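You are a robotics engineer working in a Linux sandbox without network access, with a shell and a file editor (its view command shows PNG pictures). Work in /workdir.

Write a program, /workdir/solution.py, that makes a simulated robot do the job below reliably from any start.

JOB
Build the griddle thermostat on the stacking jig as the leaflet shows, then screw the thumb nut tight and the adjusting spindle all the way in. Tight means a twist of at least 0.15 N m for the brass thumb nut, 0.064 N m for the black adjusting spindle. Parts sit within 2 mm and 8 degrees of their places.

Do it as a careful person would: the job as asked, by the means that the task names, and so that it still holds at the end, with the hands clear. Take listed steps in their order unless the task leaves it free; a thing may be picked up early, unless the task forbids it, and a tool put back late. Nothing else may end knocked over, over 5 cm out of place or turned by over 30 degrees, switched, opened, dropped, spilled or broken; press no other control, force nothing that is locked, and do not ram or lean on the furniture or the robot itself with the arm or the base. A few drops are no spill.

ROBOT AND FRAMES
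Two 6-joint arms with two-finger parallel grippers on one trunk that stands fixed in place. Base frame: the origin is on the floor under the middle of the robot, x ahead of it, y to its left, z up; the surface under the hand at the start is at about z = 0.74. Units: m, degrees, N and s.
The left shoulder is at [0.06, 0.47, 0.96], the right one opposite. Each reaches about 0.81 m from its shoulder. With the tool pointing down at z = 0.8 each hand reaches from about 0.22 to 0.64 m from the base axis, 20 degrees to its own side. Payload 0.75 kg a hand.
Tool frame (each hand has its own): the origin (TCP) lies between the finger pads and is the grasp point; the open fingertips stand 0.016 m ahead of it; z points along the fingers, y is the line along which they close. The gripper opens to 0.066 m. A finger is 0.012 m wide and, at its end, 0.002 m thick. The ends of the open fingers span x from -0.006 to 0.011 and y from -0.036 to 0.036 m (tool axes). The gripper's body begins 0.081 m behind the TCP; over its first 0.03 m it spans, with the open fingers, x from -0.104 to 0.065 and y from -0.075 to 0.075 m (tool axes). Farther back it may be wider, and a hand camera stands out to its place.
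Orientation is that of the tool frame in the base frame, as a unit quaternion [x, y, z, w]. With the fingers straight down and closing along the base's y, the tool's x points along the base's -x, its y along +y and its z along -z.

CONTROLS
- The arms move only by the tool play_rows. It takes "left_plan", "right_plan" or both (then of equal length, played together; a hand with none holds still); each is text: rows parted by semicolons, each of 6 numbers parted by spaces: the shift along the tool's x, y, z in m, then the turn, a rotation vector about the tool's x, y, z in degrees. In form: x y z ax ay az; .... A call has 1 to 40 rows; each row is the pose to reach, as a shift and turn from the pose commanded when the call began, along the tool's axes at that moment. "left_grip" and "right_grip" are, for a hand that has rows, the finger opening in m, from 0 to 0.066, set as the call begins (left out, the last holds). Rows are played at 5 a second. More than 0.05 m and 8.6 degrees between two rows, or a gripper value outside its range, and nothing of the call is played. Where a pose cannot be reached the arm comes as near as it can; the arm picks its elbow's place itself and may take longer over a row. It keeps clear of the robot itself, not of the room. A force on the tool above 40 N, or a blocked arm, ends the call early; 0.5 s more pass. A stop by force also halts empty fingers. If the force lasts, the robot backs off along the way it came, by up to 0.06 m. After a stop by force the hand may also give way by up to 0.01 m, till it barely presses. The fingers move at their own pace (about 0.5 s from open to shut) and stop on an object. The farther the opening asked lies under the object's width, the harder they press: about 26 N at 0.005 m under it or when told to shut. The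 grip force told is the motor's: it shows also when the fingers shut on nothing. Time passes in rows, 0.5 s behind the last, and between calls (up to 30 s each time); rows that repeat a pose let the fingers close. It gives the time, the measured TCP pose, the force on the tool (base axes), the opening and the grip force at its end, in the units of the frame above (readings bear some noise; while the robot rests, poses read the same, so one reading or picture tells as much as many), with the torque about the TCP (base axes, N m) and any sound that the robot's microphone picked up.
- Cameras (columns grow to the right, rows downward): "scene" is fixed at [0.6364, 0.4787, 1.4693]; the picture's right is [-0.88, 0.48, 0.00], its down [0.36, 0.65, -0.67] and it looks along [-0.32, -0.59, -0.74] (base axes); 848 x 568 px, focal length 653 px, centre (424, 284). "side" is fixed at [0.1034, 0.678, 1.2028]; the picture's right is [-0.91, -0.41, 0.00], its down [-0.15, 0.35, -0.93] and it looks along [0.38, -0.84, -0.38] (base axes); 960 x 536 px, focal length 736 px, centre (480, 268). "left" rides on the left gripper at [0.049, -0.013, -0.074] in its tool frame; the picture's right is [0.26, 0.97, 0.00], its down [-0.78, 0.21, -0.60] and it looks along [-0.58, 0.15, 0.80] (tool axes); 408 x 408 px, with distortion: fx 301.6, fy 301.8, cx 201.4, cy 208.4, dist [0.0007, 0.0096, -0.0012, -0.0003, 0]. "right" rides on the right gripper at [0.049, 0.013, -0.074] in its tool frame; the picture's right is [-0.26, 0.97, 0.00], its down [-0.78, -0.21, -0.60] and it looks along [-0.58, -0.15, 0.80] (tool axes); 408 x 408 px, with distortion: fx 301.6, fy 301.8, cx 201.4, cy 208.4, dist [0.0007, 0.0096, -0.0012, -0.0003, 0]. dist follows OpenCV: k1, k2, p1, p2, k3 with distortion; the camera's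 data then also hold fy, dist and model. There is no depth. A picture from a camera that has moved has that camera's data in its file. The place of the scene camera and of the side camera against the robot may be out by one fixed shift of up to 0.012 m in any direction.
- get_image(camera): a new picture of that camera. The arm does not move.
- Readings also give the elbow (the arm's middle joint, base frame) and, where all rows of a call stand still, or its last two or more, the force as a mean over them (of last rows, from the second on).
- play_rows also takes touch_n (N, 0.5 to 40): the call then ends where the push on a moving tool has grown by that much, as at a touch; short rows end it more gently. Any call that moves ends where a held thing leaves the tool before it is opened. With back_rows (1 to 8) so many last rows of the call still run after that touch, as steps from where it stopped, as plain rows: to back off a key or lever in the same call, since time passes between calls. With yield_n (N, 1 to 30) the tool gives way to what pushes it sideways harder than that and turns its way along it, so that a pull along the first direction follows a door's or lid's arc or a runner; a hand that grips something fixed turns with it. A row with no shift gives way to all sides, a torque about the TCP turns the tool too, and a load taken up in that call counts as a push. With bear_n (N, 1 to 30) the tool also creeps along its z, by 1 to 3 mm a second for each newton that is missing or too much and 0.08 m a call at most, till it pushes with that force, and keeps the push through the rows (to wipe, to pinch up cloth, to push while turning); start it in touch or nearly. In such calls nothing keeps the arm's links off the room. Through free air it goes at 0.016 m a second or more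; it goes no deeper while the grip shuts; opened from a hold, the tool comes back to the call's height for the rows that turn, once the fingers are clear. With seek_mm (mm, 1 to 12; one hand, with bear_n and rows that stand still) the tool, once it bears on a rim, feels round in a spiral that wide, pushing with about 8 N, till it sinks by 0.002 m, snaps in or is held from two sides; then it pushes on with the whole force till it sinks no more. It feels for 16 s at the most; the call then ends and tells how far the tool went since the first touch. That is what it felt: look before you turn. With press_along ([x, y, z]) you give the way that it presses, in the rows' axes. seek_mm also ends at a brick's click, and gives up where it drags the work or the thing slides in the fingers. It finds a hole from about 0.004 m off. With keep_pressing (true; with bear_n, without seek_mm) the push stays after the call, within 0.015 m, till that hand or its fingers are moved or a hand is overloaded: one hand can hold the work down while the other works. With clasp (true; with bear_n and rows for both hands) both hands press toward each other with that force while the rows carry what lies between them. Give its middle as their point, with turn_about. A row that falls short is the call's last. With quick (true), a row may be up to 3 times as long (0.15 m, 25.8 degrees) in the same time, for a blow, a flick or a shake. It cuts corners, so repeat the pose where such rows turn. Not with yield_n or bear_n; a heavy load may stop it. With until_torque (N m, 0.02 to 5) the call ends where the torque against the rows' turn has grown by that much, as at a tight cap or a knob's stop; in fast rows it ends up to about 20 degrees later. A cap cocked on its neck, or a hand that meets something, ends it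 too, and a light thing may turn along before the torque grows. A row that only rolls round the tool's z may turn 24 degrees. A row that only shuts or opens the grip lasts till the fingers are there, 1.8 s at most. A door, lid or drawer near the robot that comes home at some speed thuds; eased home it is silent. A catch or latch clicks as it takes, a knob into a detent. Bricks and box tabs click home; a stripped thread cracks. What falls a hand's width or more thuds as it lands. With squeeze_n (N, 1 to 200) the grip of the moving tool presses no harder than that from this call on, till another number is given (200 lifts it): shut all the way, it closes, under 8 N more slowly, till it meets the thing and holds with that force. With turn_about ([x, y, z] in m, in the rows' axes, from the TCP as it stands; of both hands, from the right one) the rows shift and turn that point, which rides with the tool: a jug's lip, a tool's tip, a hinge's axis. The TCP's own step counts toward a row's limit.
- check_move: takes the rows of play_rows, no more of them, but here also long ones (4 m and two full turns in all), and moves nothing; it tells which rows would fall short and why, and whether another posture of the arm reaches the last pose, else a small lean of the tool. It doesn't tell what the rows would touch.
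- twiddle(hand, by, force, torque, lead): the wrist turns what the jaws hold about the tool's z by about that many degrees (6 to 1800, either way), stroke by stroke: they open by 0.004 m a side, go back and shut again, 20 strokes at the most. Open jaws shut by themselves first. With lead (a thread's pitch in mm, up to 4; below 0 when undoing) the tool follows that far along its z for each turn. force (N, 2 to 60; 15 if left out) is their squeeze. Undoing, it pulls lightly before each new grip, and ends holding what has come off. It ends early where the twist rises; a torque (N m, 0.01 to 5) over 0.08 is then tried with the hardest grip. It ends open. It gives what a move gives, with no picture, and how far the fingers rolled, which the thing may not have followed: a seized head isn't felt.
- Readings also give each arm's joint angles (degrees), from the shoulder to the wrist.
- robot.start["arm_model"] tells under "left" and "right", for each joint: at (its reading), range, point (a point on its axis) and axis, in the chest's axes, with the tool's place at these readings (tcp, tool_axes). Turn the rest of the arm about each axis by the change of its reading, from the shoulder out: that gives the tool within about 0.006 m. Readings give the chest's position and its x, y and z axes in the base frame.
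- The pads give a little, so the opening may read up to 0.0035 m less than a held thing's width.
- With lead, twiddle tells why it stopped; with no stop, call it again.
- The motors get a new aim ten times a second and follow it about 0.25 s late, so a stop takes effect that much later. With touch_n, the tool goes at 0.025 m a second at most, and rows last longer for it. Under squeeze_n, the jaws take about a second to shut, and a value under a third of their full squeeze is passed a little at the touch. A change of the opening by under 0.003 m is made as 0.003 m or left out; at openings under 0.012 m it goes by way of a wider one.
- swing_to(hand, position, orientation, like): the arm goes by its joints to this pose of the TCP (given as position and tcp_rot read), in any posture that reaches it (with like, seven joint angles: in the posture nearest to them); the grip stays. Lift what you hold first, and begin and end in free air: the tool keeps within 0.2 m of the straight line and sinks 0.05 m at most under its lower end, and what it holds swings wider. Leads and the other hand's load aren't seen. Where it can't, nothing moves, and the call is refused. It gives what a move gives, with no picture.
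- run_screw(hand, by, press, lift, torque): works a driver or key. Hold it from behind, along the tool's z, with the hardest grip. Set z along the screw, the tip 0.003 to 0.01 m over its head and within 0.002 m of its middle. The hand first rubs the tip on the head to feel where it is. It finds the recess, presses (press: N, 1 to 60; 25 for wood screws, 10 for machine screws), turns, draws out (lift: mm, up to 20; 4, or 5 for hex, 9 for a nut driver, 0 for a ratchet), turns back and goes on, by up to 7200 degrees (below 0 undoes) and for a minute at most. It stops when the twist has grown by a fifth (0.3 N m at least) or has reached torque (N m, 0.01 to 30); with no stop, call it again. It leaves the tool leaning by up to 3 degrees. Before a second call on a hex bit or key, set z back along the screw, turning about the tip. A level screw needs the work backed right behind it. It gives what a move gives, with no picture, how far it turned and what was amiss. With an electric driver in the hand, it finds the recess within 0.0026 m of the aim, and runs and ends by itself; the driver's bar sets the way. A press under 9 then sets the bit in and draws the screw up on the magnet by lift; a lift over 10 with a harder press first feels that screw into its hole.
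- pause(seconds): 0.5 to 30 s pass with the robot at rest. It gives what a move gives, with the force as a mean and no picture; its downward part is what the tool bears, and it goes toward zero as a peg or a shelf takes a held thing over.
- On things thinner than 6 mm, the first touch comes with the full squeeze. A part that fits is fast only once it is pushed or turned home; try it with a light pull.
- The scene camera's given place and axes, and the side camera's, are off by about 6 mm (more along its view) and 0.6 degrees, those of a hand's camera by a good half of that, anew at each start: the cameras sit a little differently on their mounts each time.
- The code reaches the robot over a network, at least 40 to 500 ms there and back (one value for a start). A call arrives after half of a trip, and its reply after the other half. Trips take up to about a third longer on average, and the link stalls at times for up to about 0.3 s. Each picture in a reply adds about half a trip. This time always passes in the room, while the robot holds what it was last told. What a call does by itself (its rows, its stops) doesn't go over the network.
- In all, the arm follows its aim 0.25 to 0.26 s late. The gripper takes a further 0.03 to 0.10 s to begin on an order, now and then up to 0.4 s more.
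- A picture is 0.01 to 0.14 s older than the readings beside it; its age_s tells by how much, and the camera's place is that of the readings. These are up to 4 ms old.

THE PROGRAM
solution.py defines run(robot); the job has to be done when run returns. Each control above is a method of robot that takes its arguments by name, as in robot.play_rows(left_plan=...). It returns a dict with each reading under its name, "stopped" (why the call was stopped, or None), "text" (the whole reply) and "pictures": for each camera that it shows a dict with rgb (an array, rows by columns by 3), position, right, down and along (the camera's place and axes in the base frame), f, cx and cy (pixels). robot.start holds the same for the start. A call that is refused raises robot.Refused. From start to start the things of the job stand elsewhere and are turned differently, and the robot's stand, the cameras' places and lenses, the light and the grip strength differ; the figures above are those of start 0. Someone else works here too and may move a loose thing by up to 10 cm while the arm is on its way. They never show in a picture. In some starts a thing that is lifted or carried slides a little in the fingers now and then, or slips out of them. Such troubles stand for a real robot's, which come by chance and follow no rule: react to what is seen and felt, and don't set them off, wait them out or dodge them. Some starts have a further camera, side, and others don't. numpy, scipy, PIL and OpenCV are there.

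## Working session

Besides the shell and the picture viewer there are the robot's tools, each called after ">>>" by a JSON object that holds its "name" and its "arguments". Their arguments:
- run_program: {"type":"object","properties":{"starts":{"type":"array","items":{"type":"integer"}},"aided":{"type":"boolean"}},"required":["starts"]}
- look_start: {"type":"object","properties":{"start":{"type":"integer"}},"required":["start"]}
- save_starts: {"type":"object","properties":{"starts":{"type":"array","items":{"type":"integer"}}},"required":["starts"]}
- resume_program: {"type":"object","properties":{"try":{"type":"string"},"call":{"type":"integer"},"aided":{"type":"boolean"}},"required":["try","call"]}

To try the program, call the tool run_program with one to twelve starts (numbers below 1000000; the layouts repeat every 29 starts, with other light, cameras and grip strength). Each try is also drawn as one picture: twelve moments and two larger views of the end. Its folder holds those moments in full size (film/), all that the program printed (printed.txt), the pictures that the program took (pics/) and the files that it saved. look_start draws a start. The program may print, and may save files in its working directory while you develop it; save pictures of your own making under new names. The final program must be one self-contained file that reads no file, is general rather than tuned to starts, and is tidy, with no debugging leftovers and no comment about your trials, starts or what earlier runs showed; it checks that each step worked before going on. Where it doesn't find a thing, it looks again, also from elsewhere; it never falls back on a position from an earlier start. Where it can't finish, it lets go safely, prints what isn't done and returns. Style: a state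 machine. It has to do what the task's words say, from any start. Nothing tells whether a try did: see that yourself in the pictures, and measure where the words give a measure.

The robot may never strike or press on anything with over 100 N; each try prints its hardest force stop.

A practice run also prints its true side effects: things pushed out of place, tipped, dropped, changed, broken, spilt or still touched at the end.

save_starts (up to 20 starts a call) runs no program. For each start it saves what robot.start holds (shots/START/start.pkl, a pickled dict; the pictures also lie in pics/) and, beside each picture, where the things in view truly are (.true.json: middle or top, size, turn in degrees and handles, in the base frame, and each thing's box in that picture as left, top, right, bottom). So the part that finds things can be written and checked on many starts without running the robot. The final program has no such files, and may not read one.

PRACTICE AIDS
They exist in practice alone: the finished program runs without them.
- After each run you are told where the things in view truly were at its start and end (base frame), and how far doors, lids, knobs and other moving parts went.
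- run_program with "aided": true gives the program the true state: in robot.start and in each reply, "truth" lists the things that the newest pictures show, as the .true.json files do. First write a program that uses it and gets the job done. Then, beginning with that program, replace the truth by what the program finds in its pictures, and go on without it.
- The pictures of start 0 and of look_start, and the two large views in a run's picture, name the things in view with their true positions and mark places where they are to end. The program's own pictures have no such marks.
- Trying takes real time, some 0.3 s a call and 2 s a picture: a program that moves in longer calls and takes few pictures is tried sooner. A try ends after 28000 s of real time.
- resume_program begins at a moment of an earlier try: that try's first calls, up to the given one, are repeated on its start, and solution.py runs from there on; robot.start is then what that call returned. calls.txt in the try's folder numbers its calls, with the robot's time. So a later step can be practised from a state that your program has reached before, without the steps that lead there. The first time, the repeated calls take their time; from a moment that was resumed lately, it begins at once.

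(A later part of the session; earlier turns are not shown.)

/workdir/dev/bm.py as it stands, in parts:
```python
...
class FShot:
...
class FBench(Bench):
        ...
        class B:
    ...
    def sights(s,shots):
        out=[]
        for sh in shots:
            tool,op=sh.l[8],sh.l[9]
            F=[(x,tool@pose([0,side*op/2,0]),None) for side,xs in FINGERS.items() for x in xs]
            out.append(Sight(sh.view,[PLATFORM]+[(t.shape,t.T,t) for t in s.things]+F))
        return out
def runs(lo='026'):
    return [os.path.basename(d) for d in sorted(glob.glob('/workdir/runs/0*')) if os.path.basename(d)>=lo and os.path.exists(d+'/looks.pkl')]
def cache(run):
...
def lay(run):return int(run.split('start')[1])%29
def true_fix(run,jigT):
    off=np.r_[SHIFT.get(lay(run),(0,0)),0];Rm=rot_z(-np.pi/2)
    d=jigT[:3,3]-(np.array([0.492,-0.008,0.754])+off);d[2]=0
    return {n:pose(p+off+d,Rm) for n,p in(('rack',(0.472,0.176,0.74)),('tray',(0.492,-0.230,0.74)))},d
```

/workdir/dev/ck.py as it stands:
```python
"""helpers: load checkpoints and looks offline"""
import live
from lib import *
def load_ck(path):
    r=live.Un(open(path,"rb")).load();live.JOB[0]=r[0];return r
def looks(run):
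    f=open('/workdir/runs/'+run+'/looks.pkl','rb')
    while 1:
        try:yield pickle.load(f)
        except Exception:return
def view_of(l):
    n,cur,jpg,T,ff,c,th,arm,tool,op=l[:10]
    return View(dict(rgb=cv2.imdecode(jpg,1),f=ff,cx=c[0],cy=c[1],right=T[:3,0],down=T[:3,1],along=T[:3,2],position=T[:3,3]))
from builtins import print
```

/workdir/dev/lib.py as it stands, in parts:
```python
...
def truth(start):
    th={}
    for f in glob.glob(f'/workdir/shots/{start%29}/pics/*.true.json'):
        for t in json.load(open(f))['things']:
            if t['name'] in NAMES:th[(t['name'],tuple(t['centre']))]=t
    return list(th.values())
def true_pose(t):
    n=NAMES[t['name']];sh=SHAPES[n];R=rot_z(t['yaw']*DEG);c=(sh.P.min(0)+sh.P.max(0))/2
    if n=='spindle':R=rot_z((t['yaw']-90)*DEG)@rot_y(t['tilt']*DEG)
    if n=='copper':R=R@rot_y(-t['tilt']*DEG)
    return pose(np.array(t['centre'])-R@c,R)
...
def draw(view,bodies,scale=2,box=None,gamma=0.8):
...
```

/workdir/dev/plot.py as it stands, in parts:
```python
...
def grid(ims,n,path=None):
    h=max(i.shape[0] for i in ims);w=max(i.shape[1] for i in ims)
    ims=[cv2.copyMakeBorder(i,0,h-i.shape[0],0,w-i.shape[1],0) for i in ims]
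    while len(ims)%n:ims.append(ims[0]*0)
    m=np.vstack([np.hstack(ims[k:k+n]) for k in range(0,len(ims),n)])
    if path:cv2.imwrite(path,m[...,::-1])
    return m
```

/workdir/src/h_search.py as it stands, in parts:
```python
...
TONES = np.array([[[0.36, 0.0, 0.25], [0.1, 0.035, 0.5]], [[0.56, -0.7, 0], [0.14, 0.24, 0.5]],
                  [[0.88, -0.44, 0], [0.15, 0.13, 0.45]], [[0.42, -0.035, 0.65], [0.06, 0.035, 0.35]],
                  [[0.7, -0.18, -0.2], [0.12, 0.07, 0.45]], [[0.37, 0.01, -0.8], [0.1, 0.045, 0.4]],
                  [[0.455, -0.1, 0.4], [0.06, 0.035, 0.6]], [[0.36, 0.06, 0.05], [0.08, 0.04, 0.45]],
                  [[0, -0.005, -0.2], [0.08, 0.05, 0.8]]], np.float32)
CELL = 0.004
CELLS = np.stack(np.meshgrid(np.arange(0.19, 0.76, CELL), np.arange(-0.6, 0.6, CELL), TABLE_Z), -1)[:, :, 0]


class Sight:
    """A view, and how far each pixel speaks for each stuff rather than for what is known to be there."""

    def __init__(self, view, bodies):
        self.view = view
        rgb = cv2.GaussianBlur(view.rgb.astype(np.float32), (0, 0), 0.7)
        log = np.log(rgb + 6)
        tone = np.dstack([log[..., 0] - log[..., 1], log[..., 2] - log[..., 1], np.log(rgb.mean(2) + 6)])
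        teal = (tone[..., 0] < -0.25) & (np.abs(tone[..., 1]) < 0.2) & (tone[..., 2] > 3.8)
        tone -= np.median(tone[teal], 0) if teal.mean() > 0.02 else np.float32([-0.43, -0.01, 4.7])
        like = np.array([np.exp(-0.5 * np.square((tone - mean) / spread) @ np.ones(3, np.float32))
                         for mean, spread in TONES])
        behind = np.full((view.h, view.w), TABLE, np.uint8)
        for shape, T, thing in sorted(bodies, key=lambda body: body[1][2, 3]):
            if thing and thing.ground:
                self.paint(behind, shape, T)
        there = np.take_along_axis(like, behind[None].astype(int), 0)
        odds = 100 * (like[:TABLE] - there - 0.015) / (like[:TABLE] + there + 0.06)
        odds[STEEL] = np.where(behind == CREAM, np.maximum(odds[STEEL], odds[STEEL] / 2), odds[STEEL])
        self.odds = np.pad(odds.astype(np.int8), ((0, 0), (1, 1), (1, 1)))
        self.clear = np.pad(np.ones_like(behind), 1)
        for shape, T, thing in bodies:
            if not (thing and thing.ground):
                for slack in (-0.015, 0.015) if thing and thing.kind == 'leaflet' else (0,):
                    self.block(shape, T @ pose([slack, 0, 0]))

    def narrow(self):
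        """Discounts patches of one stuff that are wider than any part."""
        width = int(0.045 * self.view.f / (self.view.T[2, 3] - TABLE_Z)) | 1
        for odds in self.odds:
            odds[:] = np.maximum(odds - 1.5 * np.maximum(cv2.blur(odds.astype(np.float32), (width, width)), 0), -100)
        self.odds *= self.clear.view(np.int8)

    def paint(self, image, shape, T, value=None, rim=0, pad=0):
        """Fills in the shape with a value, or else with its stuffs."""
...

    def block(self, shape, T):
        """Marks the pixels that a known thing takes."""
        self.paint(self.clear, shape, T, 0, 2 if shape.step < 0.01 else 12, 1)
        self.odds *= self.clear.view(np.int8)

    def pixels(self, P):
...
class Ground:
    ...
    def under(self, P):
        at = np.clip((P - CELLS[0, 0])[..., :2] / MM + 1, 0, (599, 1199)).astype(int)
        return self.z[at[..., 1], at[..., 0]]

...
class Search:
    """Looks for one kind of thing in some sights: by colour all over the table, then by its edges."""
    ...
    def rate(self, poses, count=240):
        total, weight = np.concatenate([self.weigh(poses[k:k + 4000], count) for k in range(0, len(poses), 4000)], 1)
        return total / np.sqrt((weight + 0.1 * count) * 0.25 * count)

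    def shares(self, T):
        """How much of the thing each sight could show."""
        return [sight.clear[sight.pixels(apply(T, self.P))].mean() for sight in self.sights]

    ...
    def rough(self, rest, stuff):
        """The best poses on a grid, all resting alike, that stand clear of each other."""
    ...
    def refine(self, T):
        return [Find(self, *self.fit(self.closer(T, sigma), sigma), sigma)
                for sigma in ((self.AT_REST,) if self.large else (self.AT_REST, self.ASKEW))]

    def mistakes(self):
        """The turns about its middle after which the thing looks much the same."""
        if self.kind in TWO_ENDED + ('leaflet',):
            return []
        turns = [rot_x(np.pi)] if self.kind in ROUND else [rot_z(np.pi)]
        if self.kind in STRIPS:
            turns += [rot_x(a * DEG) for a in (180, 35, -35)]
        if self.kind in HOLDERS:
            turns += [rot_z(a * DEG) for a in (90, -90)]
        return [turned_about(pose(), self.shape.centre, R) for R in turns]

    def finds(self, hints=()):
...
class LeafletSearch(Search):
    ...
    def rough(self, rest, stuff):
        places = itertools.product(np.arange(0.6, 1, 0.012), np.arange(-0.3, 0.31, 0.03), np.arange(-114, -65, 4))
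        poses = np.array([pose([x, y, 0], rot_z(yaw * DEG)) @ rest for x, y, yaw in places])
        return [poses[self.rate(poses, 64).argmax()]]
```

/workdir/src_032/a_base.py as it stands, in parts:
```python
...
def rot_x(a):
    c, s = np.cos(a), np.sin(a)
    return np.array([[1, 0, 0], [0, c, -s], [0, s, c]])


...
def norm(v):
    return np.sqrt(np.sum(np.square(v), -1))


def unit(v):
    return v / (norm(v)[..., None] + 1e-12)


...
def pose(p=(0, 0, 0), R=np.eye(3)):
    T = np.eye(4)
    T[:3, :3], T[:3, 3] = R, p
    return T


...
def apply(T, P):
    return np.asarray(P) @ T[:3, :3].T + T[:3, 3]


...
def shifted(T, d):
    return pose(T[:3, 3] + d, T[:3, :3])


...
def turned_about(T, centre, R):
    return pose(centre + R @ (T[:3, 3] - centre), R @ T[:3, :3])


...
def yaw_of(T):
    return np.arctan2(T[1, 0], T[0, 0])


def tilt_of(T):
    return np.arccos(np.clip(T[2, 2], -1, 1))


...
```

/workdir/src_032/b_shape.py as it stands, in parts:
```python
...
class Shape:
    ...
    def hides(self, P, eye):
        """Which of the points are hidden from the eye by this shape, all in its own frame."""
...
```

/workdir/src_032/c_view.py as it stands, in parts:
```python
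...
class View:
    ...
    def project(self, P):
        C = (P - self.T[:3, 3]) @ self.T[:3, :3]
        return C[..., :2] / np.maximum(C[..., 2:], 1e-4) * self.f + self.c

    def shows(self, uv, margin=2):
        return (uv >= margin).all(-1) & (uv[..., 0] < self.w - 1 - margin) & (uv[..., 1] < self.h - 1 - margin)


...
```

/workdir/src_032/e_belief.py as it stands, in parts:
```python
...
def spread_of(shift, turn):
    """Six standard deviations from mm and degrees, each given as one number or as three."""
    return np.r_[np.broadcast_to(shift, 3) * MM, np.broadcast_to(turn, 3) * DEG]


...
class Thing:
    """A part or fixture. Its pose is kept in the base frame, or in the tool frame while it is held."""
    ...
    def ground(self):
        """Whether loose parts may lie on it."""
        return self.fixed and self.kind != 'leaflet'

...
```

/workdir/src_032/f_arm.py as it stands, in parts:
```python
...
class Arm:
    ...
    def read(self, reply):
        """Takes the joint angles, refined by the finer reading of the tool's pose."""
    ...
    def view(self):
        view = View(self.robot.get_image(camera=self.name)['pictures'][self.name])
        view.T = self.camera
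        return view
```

```bash
cd /workdir/dev && cat >> bm.py <<'E'
def scene(run,n=6):
    one,first,rest,th=cache(run);jig=one[-1][6][0][1];tf,d=true_fix(run,jig)
    shots=[FShot(l) for l in first+rest[:n]]
    fin={k:T for k,T in th if k in FIXTURES}
    things=[Thing('jig',fin['jig'])]+[Thing(k,T) for k,T in th if k=='leaflet'];B=FBench(things)
    for kind in('tray','rack'):
        ok=kind in fin and norm(gap(fin[kind],tf[kind])/spread_of(6,4))<1
        things.append(Thing(kind,fin[kind] if ok else Search(kind,B.sights(shots),things[:2],B.random).refine(tf[kind])[0].T))
    return B,shots,d,th
E
cat > t49.py <<'E'
"""why is a part missed? args run:kind"""
from bm import *
for a in sys.argv[1:]:
    run,kind=a.split(':');B,shots,d,th=scene(run);S=B.sights(shots)
    for x in S:x.narrow()
    s=Search(kind,S,B.things,B.random)
    for t in truth(lay(run)):
        if NAMES[t['name']]!=kind:continue
        c=np.array(t['centre'])+d
        T=[T for k,T in th if k==kind and norm((apply(T,s.shape.centre)-c)[:2])<.008]
        T=T[0] if T else shifted(true_pose(t),d)
        print(a,'true',c*1e3,'y%.0f t%.0f'%(yaw_of(T)/DEG,tilt_of(T)/DEG),'rate %.2f'%s.rate(T[None])[0],'seen',np.count_nonzero(np.array(s.shares(T))>.5),'from true:',' | '.join('c%.2f e%.2f'%(f.colour,f.edges) for f in s.refine(T)))
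        for stuff in np.flatnonzero(np.bincount(s.stuff) > 0.15 * len(s.stuff)):
            st=[X for rest in RESTS[kind] for X in s.rough(rest,stuff)];r=s.rate(np.array(st))
            for k in np.argsort(-r)[:8]:
                X=st[k];dd=norm((apply(X,s.shape.centre)-c)[:2])*1e3
                print('    stuff',stuff,apply(X,s.shape.centre)*1e3,'y%.0f t%.0f r%.2f d%.0f'%(yaw_of(X)/DEG,tilt_of(X)/DEG,r[k],dd),' | '.join('y%.0f c%.2f e%.2f'%(yaw_of(f.T)/DEG,f.colour,f.edges) for f in s.refine(X)) if dd<35 else '')
E
export OPENBLAS_NUM_THREADS=1; python3 t49.py 026_start39:bracket 026_start39:spindle 027_start69:bracket 027_start75:spindle > /tmp/a.txt & python3 t49.py 028_start100:bracket 028_start106:bridge 028_start94:bracket 028_start94:bridge > /tmp/b.txt; wait; cat /tmp/a.txt /tmp/b.txt
```

```text
026_start39:bracket true [592.77  40.32 762.  ] y-127 t0 rate 1.05 seen 10 from true: c0.36 e0.55 | c0.35 e0.57
    stuff 0 [601.34  51.19 762.  ] y-130 t0 r1.23 d14 y-127 c0.43 e0.36 | y-128 c0.44 e0.37
    stuff 0 [614.66  64.81 762.  ] y50 t0 r1.18 d33 y53 c0.39 e0.43 | y53 c0.38 e0.42
    stuff 0 [ 503.44 -258.05  770.  ] y-70 t0 r0.86 d311 
    stuff 0 [ 512.56 -285.95  762.  ] y110 t0 r0.61 d336 
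    stuff 0 [430.79 133.76 778.  ] y100 t0 r0.56 d187 
    stuff 0 [ 484.27 -261.3   750.55] y-70 t90 r0.43 d321 
    stuff 0 [ 495.09 -288.04  750.55] y110 t90 r0.28 d343 
    stuff 0 [619.35  47.1  750.55] y-130 t90 r0.26 d27 y-130 c0.10 e0.17 | y-140 c0.07 e0.19
026_start39:spindle true [ 433.77 -392.68  749.  ] y34 t67 rate 0.55 seen 1 from true: c0.58 e0.47 | c0.57 e0.47
    stuff 0 [599.    49.37 749.17] y54 t67 r0.57 d472 
    stuff 0 [ 431.37 -391.    749.17] y36 t67 r0.56 d3 y34 c0.58 e0.47 | y5 c0.58 e0.47
    stuff 0 [603.61  55.01 758.  ] y180 t180 r0.48 d479 
    stuff 0 [ 439.61 -384.99  758.  ] y180 t180 r0.29 d10 y175 c0.36 e0.17 | y176 c0.29 e0.18
    stuff 0 [434.   121.7  749.17] y90 t67 r0.26 d514 
    stuff 0 [ 448.3  -388.    749.17] y180 t67 r0.26 d15 y174 c0.18 e0.17 | y74 c0.33 e0.15
    stuff 0 [427.37 147.   749.17] y-36 t67 r0.20 d540 
    stuff 0 [435.61 143.01 758.  ] y180 t180 r0.06 d536 
    stuff 5 [ 429.55 -393.04  749.17] y36 t67 r0.49 d4 y34 c0.57 e0.48 | y8 c0.58 e0.47
    stuff 5 [596.96  43.55 749.17] y54 t67 r0.41 d466 
    stuff 5 [422.61 132.   757.17] y0 t67 r0.33 d525 
    stuff 5 [ 440.99 -383.91  758.  ] y180 t180 r0.31 d11 y174 c0.37 e0.16 | y178 c0.34 e0.31
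    stuff 5 [600.99  52.09 758.  ] y180 t180 r0.29 d475 
    stuff 5 [434.   128.61 749.17] y90 t67 r0.28 d521 
    stuff 5 [ 448.63 -388.75  749.17] y162 t67 r0.26 d15 y172 c0.20 e0.17 | y81 c0.30 e0.13
    stuff 5 [436.99 140.09 766.  ] y180 t180 r0.14 d533 
027_start69:bracket true [401.04   8.67 762.  ] y-151 t0 rate 2.76 seen 9 from true: c0.71 e0.80 | c0.71 e0.81
    stuff 0 [411.35  16.25 762.  ] y-150 t0 r2.56 d13 y-151 c0.66 e0.43 | y-151 c0.71 e0.81
    stuff 0 [396.65   7.75 762.  ] y30 t0 r2.09 d4 y28 c0.55 e0.33 | y28 c0.57 e0.33
    stuff 0 [392.89  25.87 750.55] y-150 t90 r0.95 d19 y-149 c0.28 e0.24 | y-147 c0.42 e0.25
    stuff 0 [428.05  25.44 762.  ] y20 t0 r0.90 d32 y27 c0.23 e0.40 | y23 c0.16 e0.29
    stuff 0 [412.39  -7.9  750.55] y-150 t90 r0.66 d20 y-152 c0.15 e0.27 | y-153 c0.53 e0.23
    stuff 0 [385.96  26.91 750.55] y20 t90 r0.64 d24 y26 c0.21 e0.18 | y24 c0.15 e0.10
    stuff 0 [379.95  -1.44 762.  ] y-160 t0 r0.63 d23 y-152 c0.45 e0.30 | y-152 c0.45 e0.28
    stuff 0 [434.79 181.76 778.  ] y100 t0 r0.35 d176 
027_start75:spindle true [ 370.71 -376.72  749.  ] y16 t67 rate 0.60 seen 1 from true: c0.58 e0.45 | c0.59 e0.46
    stuff 0 [ 371.62 -375.48  749.17] y18 t67 r0.57 d2 y15 c0.58 e0.45 | y-9 c0.59 e0.45
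    stuff 0 [ 375.61 -272.99  758.  ] y180 t180 r0.33 d104 
    stuff 0 [ 357.   -313.37  749.17] y-126 t67 r0.29 d65 
    stuff 0 [ 378.52 -361.62  749.17] y-72 t67 r0.26 d17 y-79 c0.12 e0.19 | y-105 c0.28 e0.18
    stuff 0 [ 377.48 -265.62  749.17] y-108 t67 r0.26 d111 
    stuff 0 [ 370.52 -278.38  749.17] y72 t67 r0.23 d98 
    stuff 0 [ 375.61 -372.99  758.  ] y180 t180 r0.21 d6 y-154 c0.41 e0.24 | y176 c0.40 e0.27
    stuff 0 [ 351.61 -324.99  758.  ] y180 t180 r0.03 d55 
    stuff 5 [ 371.37 -376.75  749.17] y18 t67 r0.53 d1 y15 c0.59 e0.45 | y-7 c0.59 e0.45
    stuff 5 [ 386.45 -377.04  749.17] y144 t67 r0.38 d16 y152 c0.35 e0.21 | y-171 c0.27 e0.20
    stuff 5 [ 376.99 -271.91  758.  ] y180 t180 r0.31 d105 
    stuff 5 [ 380.99 -371.91  758.  ] y180 t180 r0.31 d11 y-153 c0.39 e0.24 | y-170 c0.43 e0.29
    stuff 5 [ 354.75 -309.37  749.17] y-108 t67 r0.29 d69 
    stuff 5 [ 378.75 -265.37  749.17] y-108 t67 r0.28 d112 
    stuff 5 [ 368.96 -280.45  749.17] y54 t67 r0.23 d96 
    stuff 5 [ 352.99 -323.91  758.  ] y180 t180 r0.07 d56 
028_start100:bracket true [373.18 255.32 762.  ] y-104 t0 rate 0.82 seen 1 from true: c0.64 e0.50 | c0.61 e0.54
    stuff 0 [441.   177.78 778.  ] y90 t0 r0.72 d103 
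    stuff 0 [378.44 277.26 762.  ] y-110 t0 r0.70 d23 y-104 c0.67 e0.36 | y-105 c0.68 e0.29
    stuff 0 [373.56 246.74 762.  ] y70 t0 r0.56 d9 y73 c0.42 e0.28 | y74 c0.44 e0.23
    stuff 0 [383.24 290.11 762.  ] y80 t0 r0.36 d36 
    stuff 0 [364.53 281.21 750.55] y-100 t90 r0.27 d27 y-93 c0.14 e0.12 | y-105 c0.61 e0.21
    stuff 0 [440.76 161.89 778.  ] y-100 t0 r0.22 d115 
    stuff 0 [422.5  178.03 758.55] y90 t90 r0.21 d92 
    stuff 0 [426.5  209.97 750.55] y-90 t90 r0.21 d70 
028_start106:bridge true [ 489.19 -236.74  754.  ] y-85 t0 rate 0.54 seen 7 from true: c0.31 e0.43 | c0.31 e0.44
    stuff 0 [289.66  37.59 744.02] y140 t169 r2.09 d339 
    stuff 0 [299.65  28.67 745.8 ] y140 t0 r2.06 d326 
    stuff 0 [284.35  43.33 745.8 ] y-40 t0 r1.76 d347 
    stuff 0 [306.34  22.41 744.02] y-40 t169 r1.65 d317 
    stuff 0 [286.34  42.41 744.02] y-40 t169 r1.64 d345 
    stuff 0 [275.65  48.67 745.8 ] y140 t0 r1.62 d356 
    stuff 0 [304.35  23.33 745.8 ] y-40 t0 r1.53 d319 
    stuff 0 [265.66  53.59 744.02] y140 t169 r1.46 d366 
    stuff 1 [ 489.   -236.39  753.8 ] y-90 t0 r0.86 d0 y-92 c0.31 e0.43 | y-92 c0.31 e0.44
    stuff 1 [ 488.2  -235.77  748.75] y-90 t98 r0.70 d1 y-80 c0.33 e0.19 | y-87 c0.32 e0.20
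    stuff 1 [ 491.04 -233.7   744.02] y-90 t169 r0.66 d4 y-92 c0.25 e0.37 | y-92 c0.26 e0.37
    stuff 1 [ 491.8  -235.77  748.75] y-90 t98 r0.64 d3 y-94 c0.26 e0.19 | y-92 c0.24 e0.19
    stuff 1 [450.85 169.8  756.75] y30 t98 r0.49 d408 
    stuff 1 [451.51 183.62 756.75] y-20 t98 r0.47 d422 
    stuff 1 [465.35 192.36 756.75] y-80 t98 r0.37 d430 
    stuff 1 [450.   204.52 756.75] y20 t98 r0.36 d443 
028_start94:bracket true [ 233.24 -338.93  762.  ] y-94 t0 rate 0.08 seen 0 from true: c0.30 e-0.65 | c0.32 e-0.65
    stuff 0 [535.95 -21.44 762.  ] y-160 t0 r0.29 d439 
    stuff 0 [441.   129.78 762.  ] y90 t0 r0.21 d513 
    stuff 0 [487.87 -53.11 758.55] y-120 t90 r0.15 d383 
    stuff 0 [477.9  -74.39 750.55] y60 t90 r0.12 d360 
    stuff 0 [491.35 -95.1  766.55] y130 t90 r0.06 d355 
    stuff 0 [449.5  149.97 758.55] y-90 t90 r0.04 d535 
028_start94:bridge true [ 494.24 -287.93  758.  ] y-78 t0 rate -0.25 seen 7 from true: c-0.05 e0.34 | c0.04 e0.61
    stuff 0 [ 465.77 -101.61  760.02] y-60 t169 r0.38 d188 
    stuff 0 [443.38 136.86 752.02] y70 t169 r0.34 d428 
    stuff 0 [446.04 129.93 748.75] y90 t98 r0.27 d421 
    stuff 0 [440.79 126.91 744.02] y-100 t169 r0.26 d418 
    stuff 0 [437.96 133.93 748.75] y90 t98 r0.25 d426 
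    stuff 0 [467.61 -68.23 760.02] y30 t169 r0.23 d221 
    stuff 0 [520.57 -23.24 752.02] y-170 t169 r0.23 d266 
    stuff 0 [434.04 130.07 756.75] y-90 t98 r0.16 d422 
    stuff 1 [455.51 131.62 764.75] y-20 t98 r0.41 d421 
    stuff 1 [458.85 117.8  756.75] y30 t98 r0.41 d407 
    stuff 1 [472.2  140.23 764.75] y-90 t98 r0.31 d429 
    stuff 1 [458.85 149.8  756.75] y30 t98 r0.28 d439 
    stuff 1 [457.77 109.8  756.75] y0 t98 r0.28 d399 
    stuff 1 [458.39 107.   761.8 ] y0 t0 r0.28 d397 
    stuff 1 [456.69 113.35 760.02] y20 t169 r0.16 d403 
    stuff 1 [456.15 132.74 764.75] y-40 t98 r0.13 d422 
```

```bash
cd /workdir/dev && cat > t50.py <<'E'
"""crops round a true part in survey shots; args run:kind ..."""
from bm import *
ims=[]
for a in sys.argv[1:]:
    run,kind=a.split(':');B,shots,d,th=scene(run,int(os.environ.get('N',6)));S=B.sights(shots)
    for x in S:x.narrow()
    t=[t for t in truth(lay(run)) if NAMES[t['name']]==kind][0];c=np.array(t['centre'])+d
    o=sorted([(norm(x.view.T[:3,3]-c),k) for k,x in enumerate(S) if x.view.shows(x.view.project(c),25)])[:4]
    row=[];row2=[]
    for dist,k in o:
        v=S[k].view;u=v.project(c);r=v.f*0.055/dist;M=np.array([[140/r,0,140-u[0]*140/r],[0,140/r,140-u[1]*140/r]])
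        row.append(cv2.warpAffine(v.rgb,M,(280,280),flags=cv2.INTER_CUBIC))
        od=S[k].odds[:,1:-1,1:-1].astype(int);im=np.dstack([od[BRASS],od[STEEL],od[BLUED]]);im=np.clip(im*1.28+128,0,255).astype(np.uint8)
        row2.append(cv2.warpAffine(im,M,(280,280),flags=0))
    pad=[np.zeros((280,280,3),np.uint8)]*(4-len(row));ims+=row+pad+row2+pad
grid(ims,4,'/workdir/v/a.png')
E
export OPENBLAS_NUM_THREADS=1; python3 t50.py 028_start94:bridge 032_start181:bridge
```

```text
(no output)
```

View /workdir/v/a.png

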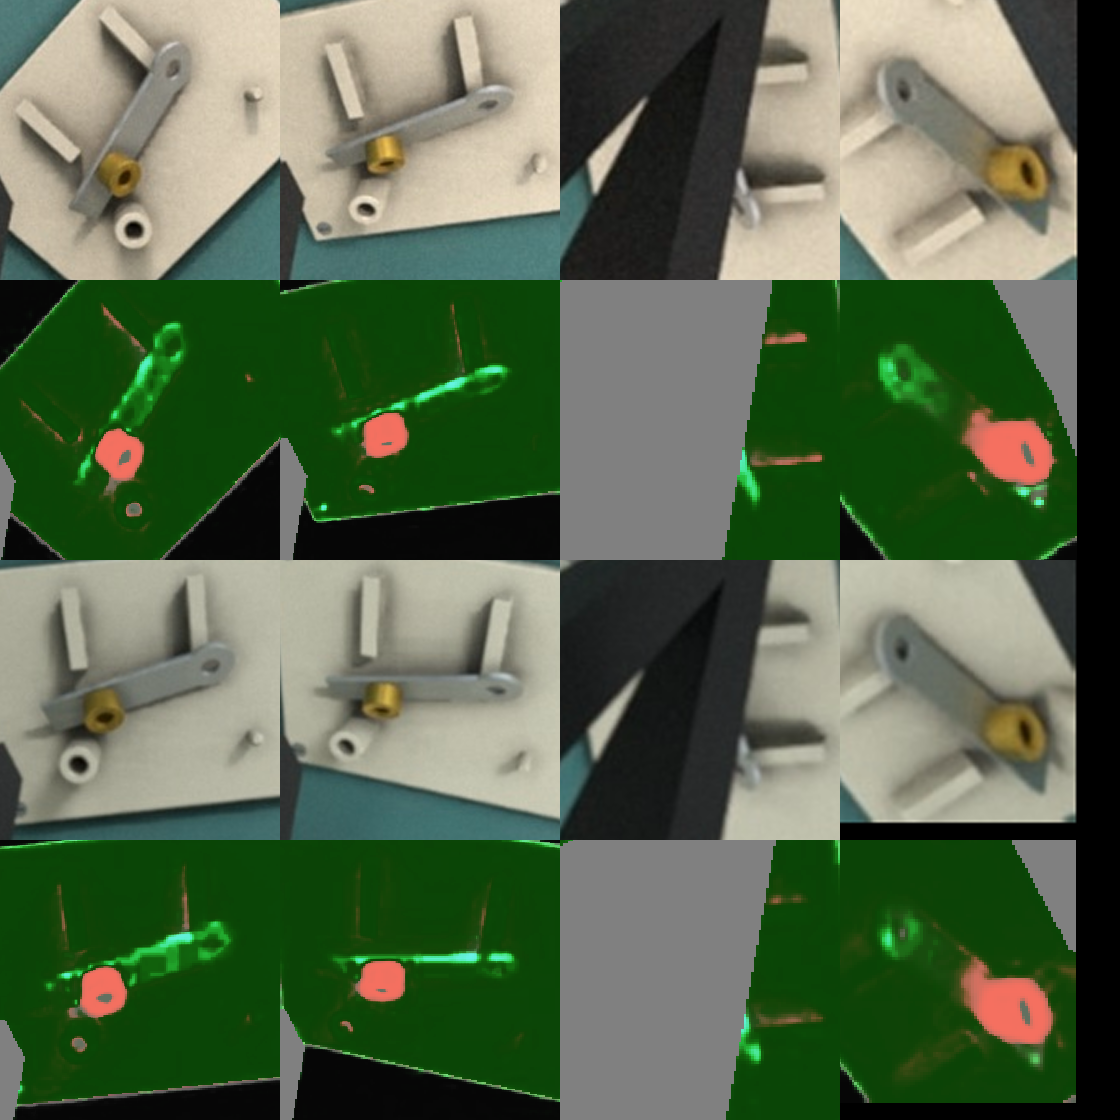

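```bash
cd /workdir/dev && cat > t51.py <<'E'
"""tones on holders relative to the picture's own cream"""
from bm import *
D={};rel=[]
for run in runs()[::2]:
    try:B,shots,d,th=scene(run)
    except Exception:continue
    parts=[Thing(k,T) for k,T in th if k in GRIPS];hold=[t for t in B.things if t.kind in HOLDERS]
    if len(parts)<11:continue
    on=[p for p in parts if any(np.all(np.abs(apply(inv(h.T)@p.T,p.shape.centre)[:2])<(0.06,0.05)) for h in hold)]
    B2=FBench(B.things+parts)
    for sh,S,S0 in zip(shots,B2.sights(shots),B.sights(shots)):
        v=sh.view;rgb=cv2.GaussianBlur(v.rgb.astype(np.float32),(0,0),0.7);log=np.log(rgb+6)
        tone=np.dstack([log[...,0]-log[...,1],log[...,2]-log[...,1],np.log(rgb.mean(2)+6)])
        teal=(tone[...,0]<-0.25)&(np.abs(tone[...,1])<0.2)&(tone[...,2]>3.8)
        tone-=np.median(tone[teal],0) if teal.mean()>0.02 else np.float32([-0.43,-0.01,4.7])
        behind=np.full((v.h,v.w),TABLE,np.uint8)
        for t in hold:S.paint(behind,t.shape,t.T)
        m0=(behind==CREAM)&(S0.clear[1:-1,1:-1]>0)
        if m0.sum()<1500:continue
        med=np.median(tone[m0],0);rel.append(med)
        m=cv2.erode(((behind==CREAM)&(S.clear[1:-1,1:-1]>0)).astype(np.uint8),np.ones((5,5)))>0
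        D.setdefault('cream',[]).append((tone[m]-med)[::40])
        for p in on:
            P=apply(p.T,p.shape.skin);N=p.shape.skin_normal@p.T[:3,:3].T;e=unit(v.T[:3,3]-P)
            ok=(np.sum(e*N,1)>0.5)&v.shows(v.project(P))&~p.shape.hides(p.shape.skin+0.3*MM*p.shape.skin_normal,apply(inv(p.T),v.T[:3,3]))
            im=np.zeros((v.h,v.w),np.uint8);S.paint(im,p.shape,p.T,1);im=cv2.erode(im,np.ones((3,3)))
            u=np.round(v.project(P[ok])).astype(int);st=p.shape.skin_stuff[ok];g=(im[u[:,1],u[:,0]]>0)&m0[u[:,1],u[:,0]]
            for s_ in np.unique(st[g]):D.setdefault('%s%d'%(p.kind,s_),[]).append((tone[u[:,1],u[:,0]]-med)[g&(st==s_)])
print('cream med',np.percentile(rel,(2,16,50,84,98),axis=0).T.round(3).tolist())
for k,v in D.items():
    v=np.concatenate(v);print(k,len(v),np.percentile(v,(2,10,25,50,75,90,98),axis=0).T.round(3).tolist())
pickle.dump(D,open('/tmp/tones.pkl','wb'))
E
export OPENBLAS_NUM_THREADS=1; time python3 t51.py
```

```text
cream med [[0.405, 0.436, 0.453, 0.465, 0.477], [-0.106, -0.101, -0.095, -0.086, -0.075], [0.369, 0.461, 0.534, 0.6, 0.667]]
cream 152854 [[-0.042, -0.013, -0.004, 0.0, 0.005, 0.011, 0.024], [-0.053, -0.021, -0.008, -0.001, 0.006, 0.014, 0.038], [-0.832, -0.332, -0.076, 0.03, 0.091, 0.134, 0.191]]
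brass0 2971 [[-0.061, -0.042, -0.025, -0.003, 0.024, 0.095, 0.152], [-0.553, -0.32, -0.069, 0.002, 0.042, 0.064, 0.086], [-0.554, -0.333, -0.146, -0.005, 0.091, 0.172, 0.246]]
brass1 45657 [[0.074, 0.11, 0.131, 0.153, 0.17, 0.184, 0.202], [-0.82, -0.779, -0.74, -0.639, -0.516, -0.433, -0.292], [-0.7, -0.582, -0.49, -0.4, -0.285, -0.184, -0.088]]
bimetal3 3097 [[-0.078, -0.059, -0.042, -0.027, -0.016, -0.008, 0.002], [0.008, 0.042, 0.055, 0.069, 0.088, 0.105, 0.127], [-0.594, -0.43, -0.037, 0.181, 0.265, 0.313, 0.387]]
bimetal7 30556 [[-0.137, -0.124, -0.114, -0.098, -0.077, -0.056, -0.032], [0.069, 0.106, 0.134, 0.16, 0.18, 0.194, 0.208], [-0.722, -0.616, -0.532, -0.444, -0.285, -0.054, 0.115]]
bridge0 37753 [[-0.068, -0.058, -0.049, -0.038, -0.018, 0.017, 0.068], [-0.195, -0.051, 0.03, 0.063, 0.083, 0.096, 0.113], [-0.596, -0.429, -0.331, -0.265, -0.193, -0.106, -0.016]]
bridge1 5452 [[0.062, 0.098, 0.125, 0.149, 0.17, 0.187, 0.209], [-0.85, -0.758, -0.688, -0.609, -0.513, -0.4, -0.282], [-0.869, -0.731, -0.634, -0.541, -0.441, -0.32, -0.119]]
copper2 2243 [[0.295, 0.358, 0.408, 0.467, 0.498, 0.517, 0.548], [-0.496, -0.459, -0.429, -0.384, -0.3, -0.243, -0.183], [-0.613, -0.539, -0.481, -0.43, -0.356, -0.265, -0.204]]
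real	0m51.316s
user	0m47.749s
sys	0m0.415s
```

```bash
cd /workdir && python3 - <<'E'
p='src/h_search.py';s=open(p).read()
s=s.replace("""CELL = 0.004
""","""# The same for steel that lies on a holder, and for the holder, set against the holder's own.
TONES_ON_CREAM = {STEEL: ([-0.04, 0.06, -0.27], [0.04, 0.04, 0.25]), CREAM: ([0, -0.005, -0.1], [0.03, 0.022, 0.6])}
CELL = 0.004
""")
old=s[s.index("        like = np.array([np.exp("):s.index("    def narrow(self):")]
new='''        behind = np.full((view.h, view.w), TABLE, np.uint8)
        self.clear = np.pad(np.ones_like(behind), 1)
        for shape, T, thing in sorted(bodies, key=lambda body: body[1][2, 3]):
            if thing and thing.ground:
                self.paint(behind, shape, T)
            else:
                for slack in (-0.015, 0.015) if thing and thing.kind == 'leaflet' else (0,):
                    self.hide(shape, T @ pose([slack, 0, 0]))
        like = np.array([likeness(tone, *stuff) for stuff in TONES])
        cream = (behind == CREAM) & (self.clear[1:-1, 1:-1] > 0)
        for stuff, tones in TONES_ON_CREAM.items() if cream.mean() > 0.01 else ():
            like[stuff][cream] = likeness(tone[cream] - np.median(tone[cream], 0), *tones)
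        there = np.take_along_axis(like, behind[None].astype(int), 0)
        odds = 100 * (like[:TABLE] - there - 0.015) / (like[:TABLE] + there + 0.06)
        self.odds = np.pad(odds.astype(np.int8), ((0, 0), (1, 1), (1, 1))) * self.clear.view(np.int8)

'''
s=s.replace(old,new)
s=s.replace('''    def block(self, shape, T):
        """Marks the pixels that a known thing takes."""
        self.paint(self.clear, shape, T, 0, 2 if shape.step < 0.01 else 12, 1)
        self.odds *= self.clear.view(np.int8)
''','''    def hide(self, shape, T):
        self.paint(self.clear, shape, T, 0, 2 if shape.step < 0.01 else 12, 1)

    def block(self, shape, T):
        """Marks the pixels that a known thing takes."""
        self.hide(shape, T)
        self.odds *= self.clear.view(np.int8)
''')
s=s.replace('''class Sight:
''','''def likeness(tone, mean, spread):
    return np.exp(-0.5 * np.square((tone - mean) / spread) @ np.ones(3, np.float32))


class Sight:
''')
s=s.replace('''        """The turns about its middle after which the thing looks much the same."""''','''        """The turns about its middle, and the slides, after which the thing looks much the same."""''')
s=s.replace('''        return [turned_about(pose(), self.shape.centre, R) for R in turns]
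''','''        slides = [] if self.large or self.kind in ROUND else [pose([x * MM, 0, 0]) for x in (-20, -10, 10, 20)]
        return [turned_about(pose(), self.shape.centre, R) for R in turns] + slides
''')
open(p,'w').write(s)
E
cd dev; export OPENBLAS_NUM_THREADS=1; python3 t50.py 028_start94:bridge 028_start106:bridge & python3 t49.py 028_start106:bridge 028_start94:bridge 032_start181:bridge; wait
```

```text
028_start106:bridge true [ 489.19 -236.74  754.  ] y-85 t0 rate 1.04 seen 7 from true: c0.49 e0.43 | c0.48 e0.44
    stuff 0 [289.66  37.59 744.02] y140 t169 r2.09 d339 
    stuff 0 [299.65  28.67 745.8 ] y140 t0 r2.06 d326 
    stuff 0 [284.35  43.33 745.8 ] y-40 t0 r1.76 d347 
    stuff 0 [286.34  38.41 744.02] y-40 t169 r1.73 d342 
    stuff 0 [275.65  48.67 745.8 ] y140 t0 r1.62 d356 
    stuff 0 [304.35  23.33 745.8 ] y-40 t0 r1.53 d319 
    stuff 0 [310.34  22.41 744.02] y-40 t169 r1.44 d315 
    stuff 0 [298.07  33.85 748.75] y-40 t98 r1.38 d331 
    stuff 1 [ 489.   -232.39  753.8 ] y-90 t0 r1.29 d4 y-92 c0.49 e0.44 | y-92 c0.48 e0.43
    stuff 1 [ 491.04 -233.7   752.02] y-90 t169 r1.18 d4 y-92 c0.40 e0.37 | y-92 c0.42 e0.37
    stuff 1 [ 491.8  -235.77  748.75] y-90 t98 r0.98 d3 y-94 c0.39 e0.19 | y-92 c0.36 e0.16
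    stuff 1 [ 485.35 -235.64  748.75] y-80 t98 r0.90 d4 y-80 c0.41 e0.19 | y-86 c0.41 e0.19
    stuff 1 [ 491.   -239.61  753.8 ] y90 t0 r0.42 d3 y89 c0.16 e0.23 | y89 c0.17 e0.20
    stuff 1 [ 487.8  -244.23  756.75] y90 t98 r0.23 d8 y91 c0.12 e0.11 | y89 c0.14 e0.15
    stuff 1 [465.35 184.36 756.75] y-80 t98 r0.17 d422 
    stuff 1 [450.85 161.8  756.75] y30 t98 r0.12 d400 
028_start94:bridge true [ 494.24 -287.93  758.  ] y-78 t0 rate 0.12 seen 7 from true: c0.15 e0.41 | c0.36 e0.58
    stuff 0 [ 465.77 -101.61  760.02] y-60 t169 r0.38 d188 
    stuff 0 [ 490.31 -293.2   756.75] y-80 t98 r0.33 d7 y-77 c0.30 e0.05 | y-79 c0.37 e0.56
    stuff 0 [520.57 -23.24 752.02] y-170 t169 r0.23 d266 
    stuff 0 [470.46 -99.65 756.75] y-60 t98 r0.08 d190 
    stuff 0 [ 497.64 -317.4   756.75] y100 t98 r0.07 d30 y105 c0.13 e0.21 | y100 c0.17 e0.27
    stuff 0 [522.35 -32.46 748.75] y-150 t98 r0.04 d257 
    stuff 0 [ 485.   -293.28  752.02] y-90 t169 r0.03 d11 y-78 c0.11 e0.32 | y-77 c0.17 e0.42
    stuff 1 [ 489.01 -284.4   756.75] y-80 t98 r0.47 d6 y-77 c0.31 e0.05 | y-79 c0.39 e0.48
    stuff 1 [ 491.   -284.74  761.8 ] y-80 t0 r0.46 d5 y-78 c0.16 e0.40 | y-79 c0.36 e0.55
    stuff 1 [ 490.52 -288.    756.75] y-70 t98 r0.40 d4 y-66 c0.22 e0.33 | y-67 c0.20 e0.12
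    stuff 1 [ 491.15 -285.86  752.02] y-80 t169 r0.26 d4 y-79 c0.11 e0.31 | y-76 c0.18 e0.44
    stuff 1 [469.35 140.36 764.75] y-80 t98 r0.15 d429 
    stuff 1 [ 494.65 -320.36  756.75] y100 t98 r0.14 d32 y106 c0.13 e0.21 | y100 c0.19 e0.29
    stuff 1 [459.51 135.62 756.75] y-20 t98 r0.08 d425 
    stuff 1 [457.64 103.35 756.75] y10 t98 r0.07 d393 
032_start181:bridge true [ 492.89 -287.38  758.  ] y-78 t0 rate 0.18 seen 7 from true: c0.16 e0.32 | c0.38 e0.46
    stuff 0 [ 490.31 -289.2   748.75] y-80 t98 r0.40 d3 y-81 c0.34 e0.21 | y-79 c0.43 e0.38
    stuff 0 [ 521.14 -134.62  744.02] y160 t169 r0.16 d155 
    stuff 0 [ 482.87 -283.19  748.75] y-70 t98 r0.08 d11 y-65 c0.26 e0.06 | y-64 c0.25 e0.06
    stuff 1 [ 489.01 -284.4   756.75] y-80 t98 r0.61 d5 y-80 c0.30 e0.04 | y-79 c0.38 e0.50
    stuff 1 [ 486.52 -288.    756.75] y-70 t98 r0.46 d6 y-65 c0.26 e0.05 | y-64 c0.24 e0.06
    stuff 1 [ 487.   -284.74  761.8 ] y-80 t0 r0.40 d6 y-77 c0.16 e0.31 | y-78 c0.36 e0.46
    stuff 1 [ 487.15 -285.86  752.02] y-80 t169 r0.26 d6 y-78 c0.12 e0.25 | y-77 c0.20 e0.28
    stuff 1 [455.51 135.62 756.75] y-20 t98 r0.19 d425 
    stuff 1 [469.35 140.36 764.75] y-80 t98 r0.12 d428 
    stuff 1 [453.77 102.2  756.75] y0 t98 r0.11 d392 
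    stuff 1 [ 501.48 -316.    748.75] y110 t98 r0.07 d30 y112 c0.03 e0.19 | y102 c0.20 e0.17
```

View /workdir/v/a.png

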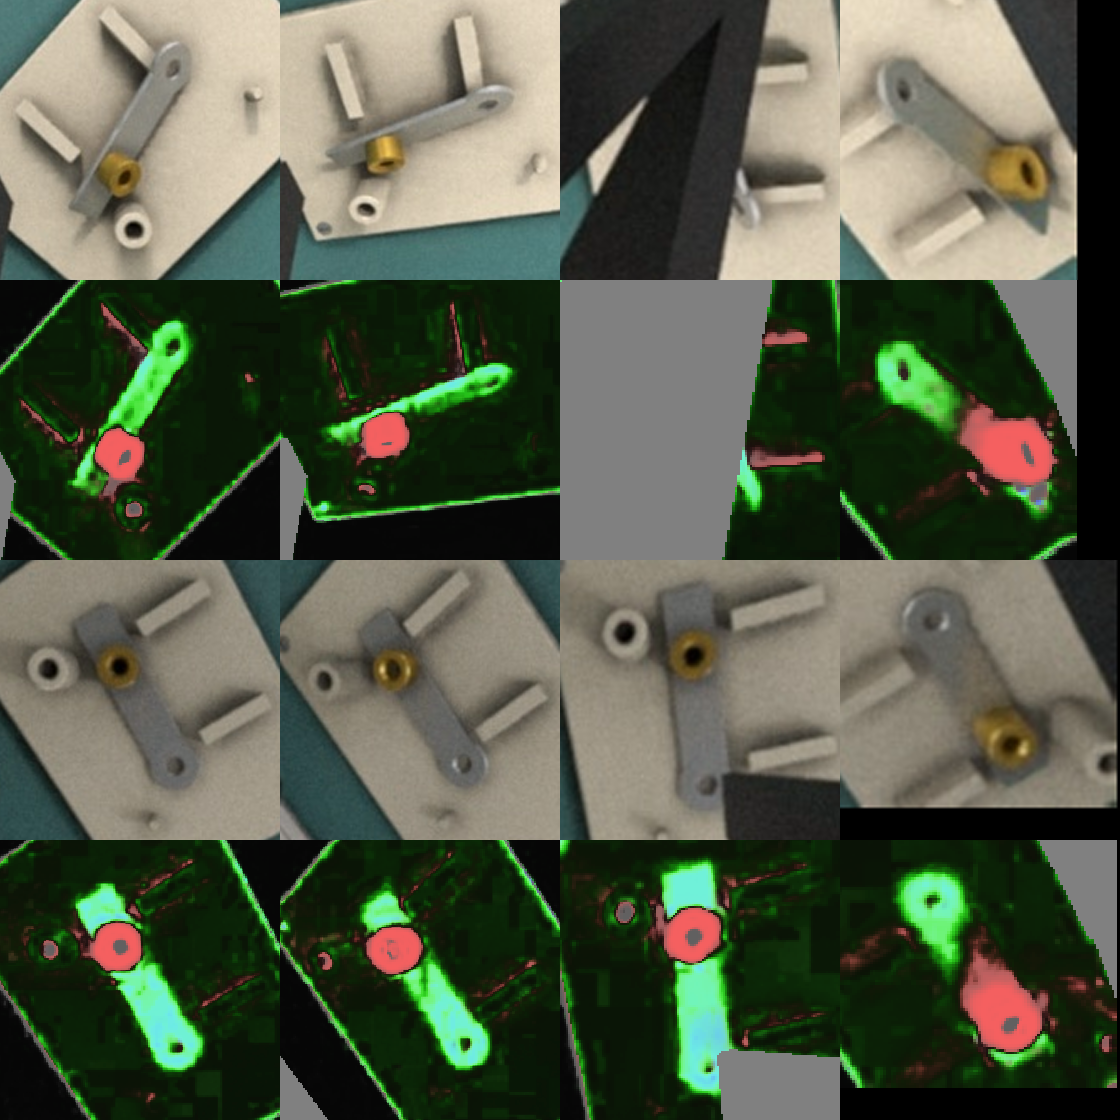

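```bash
cd /workdir/dev && cat > t52.py <<'E'
from bm import *
ims=[]
for a in sys.argv[1:]:
    run,kind=a.split(':');B,shots,d,th=scene(run);S=B.sights(shots)
    for x in S:x.narrow()
    s=Search(kind,S,B.things,B.random)
    t=[t for t in truth(lay(run)) if NAMES[t['name']]==kind][0];c=np.array(t['centre'])+d
    T=shifted(true_pose(t),d);print(t)
    f=max([f for k in range(3) for f in s.refine(T)+s.refine(T@turned_about(pose(),s.shape.centre,rot_x(.6*(k-1))))],key=lambda f:f.worth)
    T2,e=s.fit(f.T,f.sigma)
    P=apply(f.T,s.shape.P[::3]);g=P[:,2]-s.ground.under(P)
    print(a,'c%.2f e%.2f raw %.2f'%(f.colour,f.edges,e),'gap',np.sort(g)[:6]*1e3,'shares',max(s.shares(f.T)),'tilt',tilt_of(f.T)/DEG,apply(f.T,s.shape.centre)*1e3)
    tray=[t for t in B.things if t.kind=='tray'][0];print(apply(inv(tray.T),P[np.argsort(g)[:4]])*1e3)
    o=sorted([(norm(x.view.T[:3,3]-c),k) for k,x in enumerate(S) if s.shares(f.T)[k]>.3])[:4]
    for dist,k in o:
        v=S[k].view;u=v.project(c);ims.append(cv2.resize(draw(v,[(s.shape,f.T),(tray.shape,tray.T)],4,(u[0],u[1],v.f*.05/dist)),(400,400)))
grid(ims,4,'/workdir/v/a.png')
E
export OPENBLAS_NUM_THREADS=1; python3 t52.py 028_start106:bridge 028_start94:bridge 032_start181:bridge
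```

```text
{'name': 'steel top bridge', 'centre': [0.494, -0.235, 0.754], 'size': [0.076, 0.019, 0.012], 'yaw': -92.0, 'tilt': 0, 'foot_top_z': [0.748, 0.76]}
028_start106:bridge c0.49 e0.44 raw 0.44 gap [-0.06 -0.06 -0.06 -0.06 -0.06 -0.05] shares 1.0 tilt 0.16441777939445534 [ 490.05 -235.16  754.  ]
[[40.43 -7.    8.29]
 [36.55 -6.86  8.29]
 [32.67 -6.73  8.28]
 [28.79 -6.6   8.27]]
{'name': 'steel top bridge', 'centre': [0.492, -0.285, 0.758], 'size': [0.076, 0.019, 0.012], 'yaw': -78.0, 'tilt': 42, 'foot_top_z': [0.747, 0.769]}
028_start94:bridge c0.35 e0.61 raw 0.61 gap [-0.17 -0.16 -0.09 -0.01  0.07  0.15] shares 1.0 tilt 42.14770970292529 [ 493.13 -287.37  758.88]
[[ 41.32  10.36   7.95]
 [-22.3   -1.57   8.14]
 [ 37.52   9.56   8.04]
 [ 33.72   8.76   8.13]]
{'name': 'steel top bridge', 'centre': [0.492, -0.285, 0.758], 'size': [0.076, 0.019, 0.012], 'yaw': -78.0, 'tilt': 42, 'foot_top_z': [0.747, 0.769]}
032_start181:bridge c0.38 e0.50 raw 0.50 gap [-0.08 -0.07  0.01  0.09  0.17  0.25] shares 1.0 tilt 43.153932288124906 [ 491.55 -286.5   758.64]
[[-22.2   -1.52   7.95]
 [ 41.44  10.33   7.94]
 [ 37.64   9.54   8.02]
 [ 33.84   8.74   8.1 ]]
```

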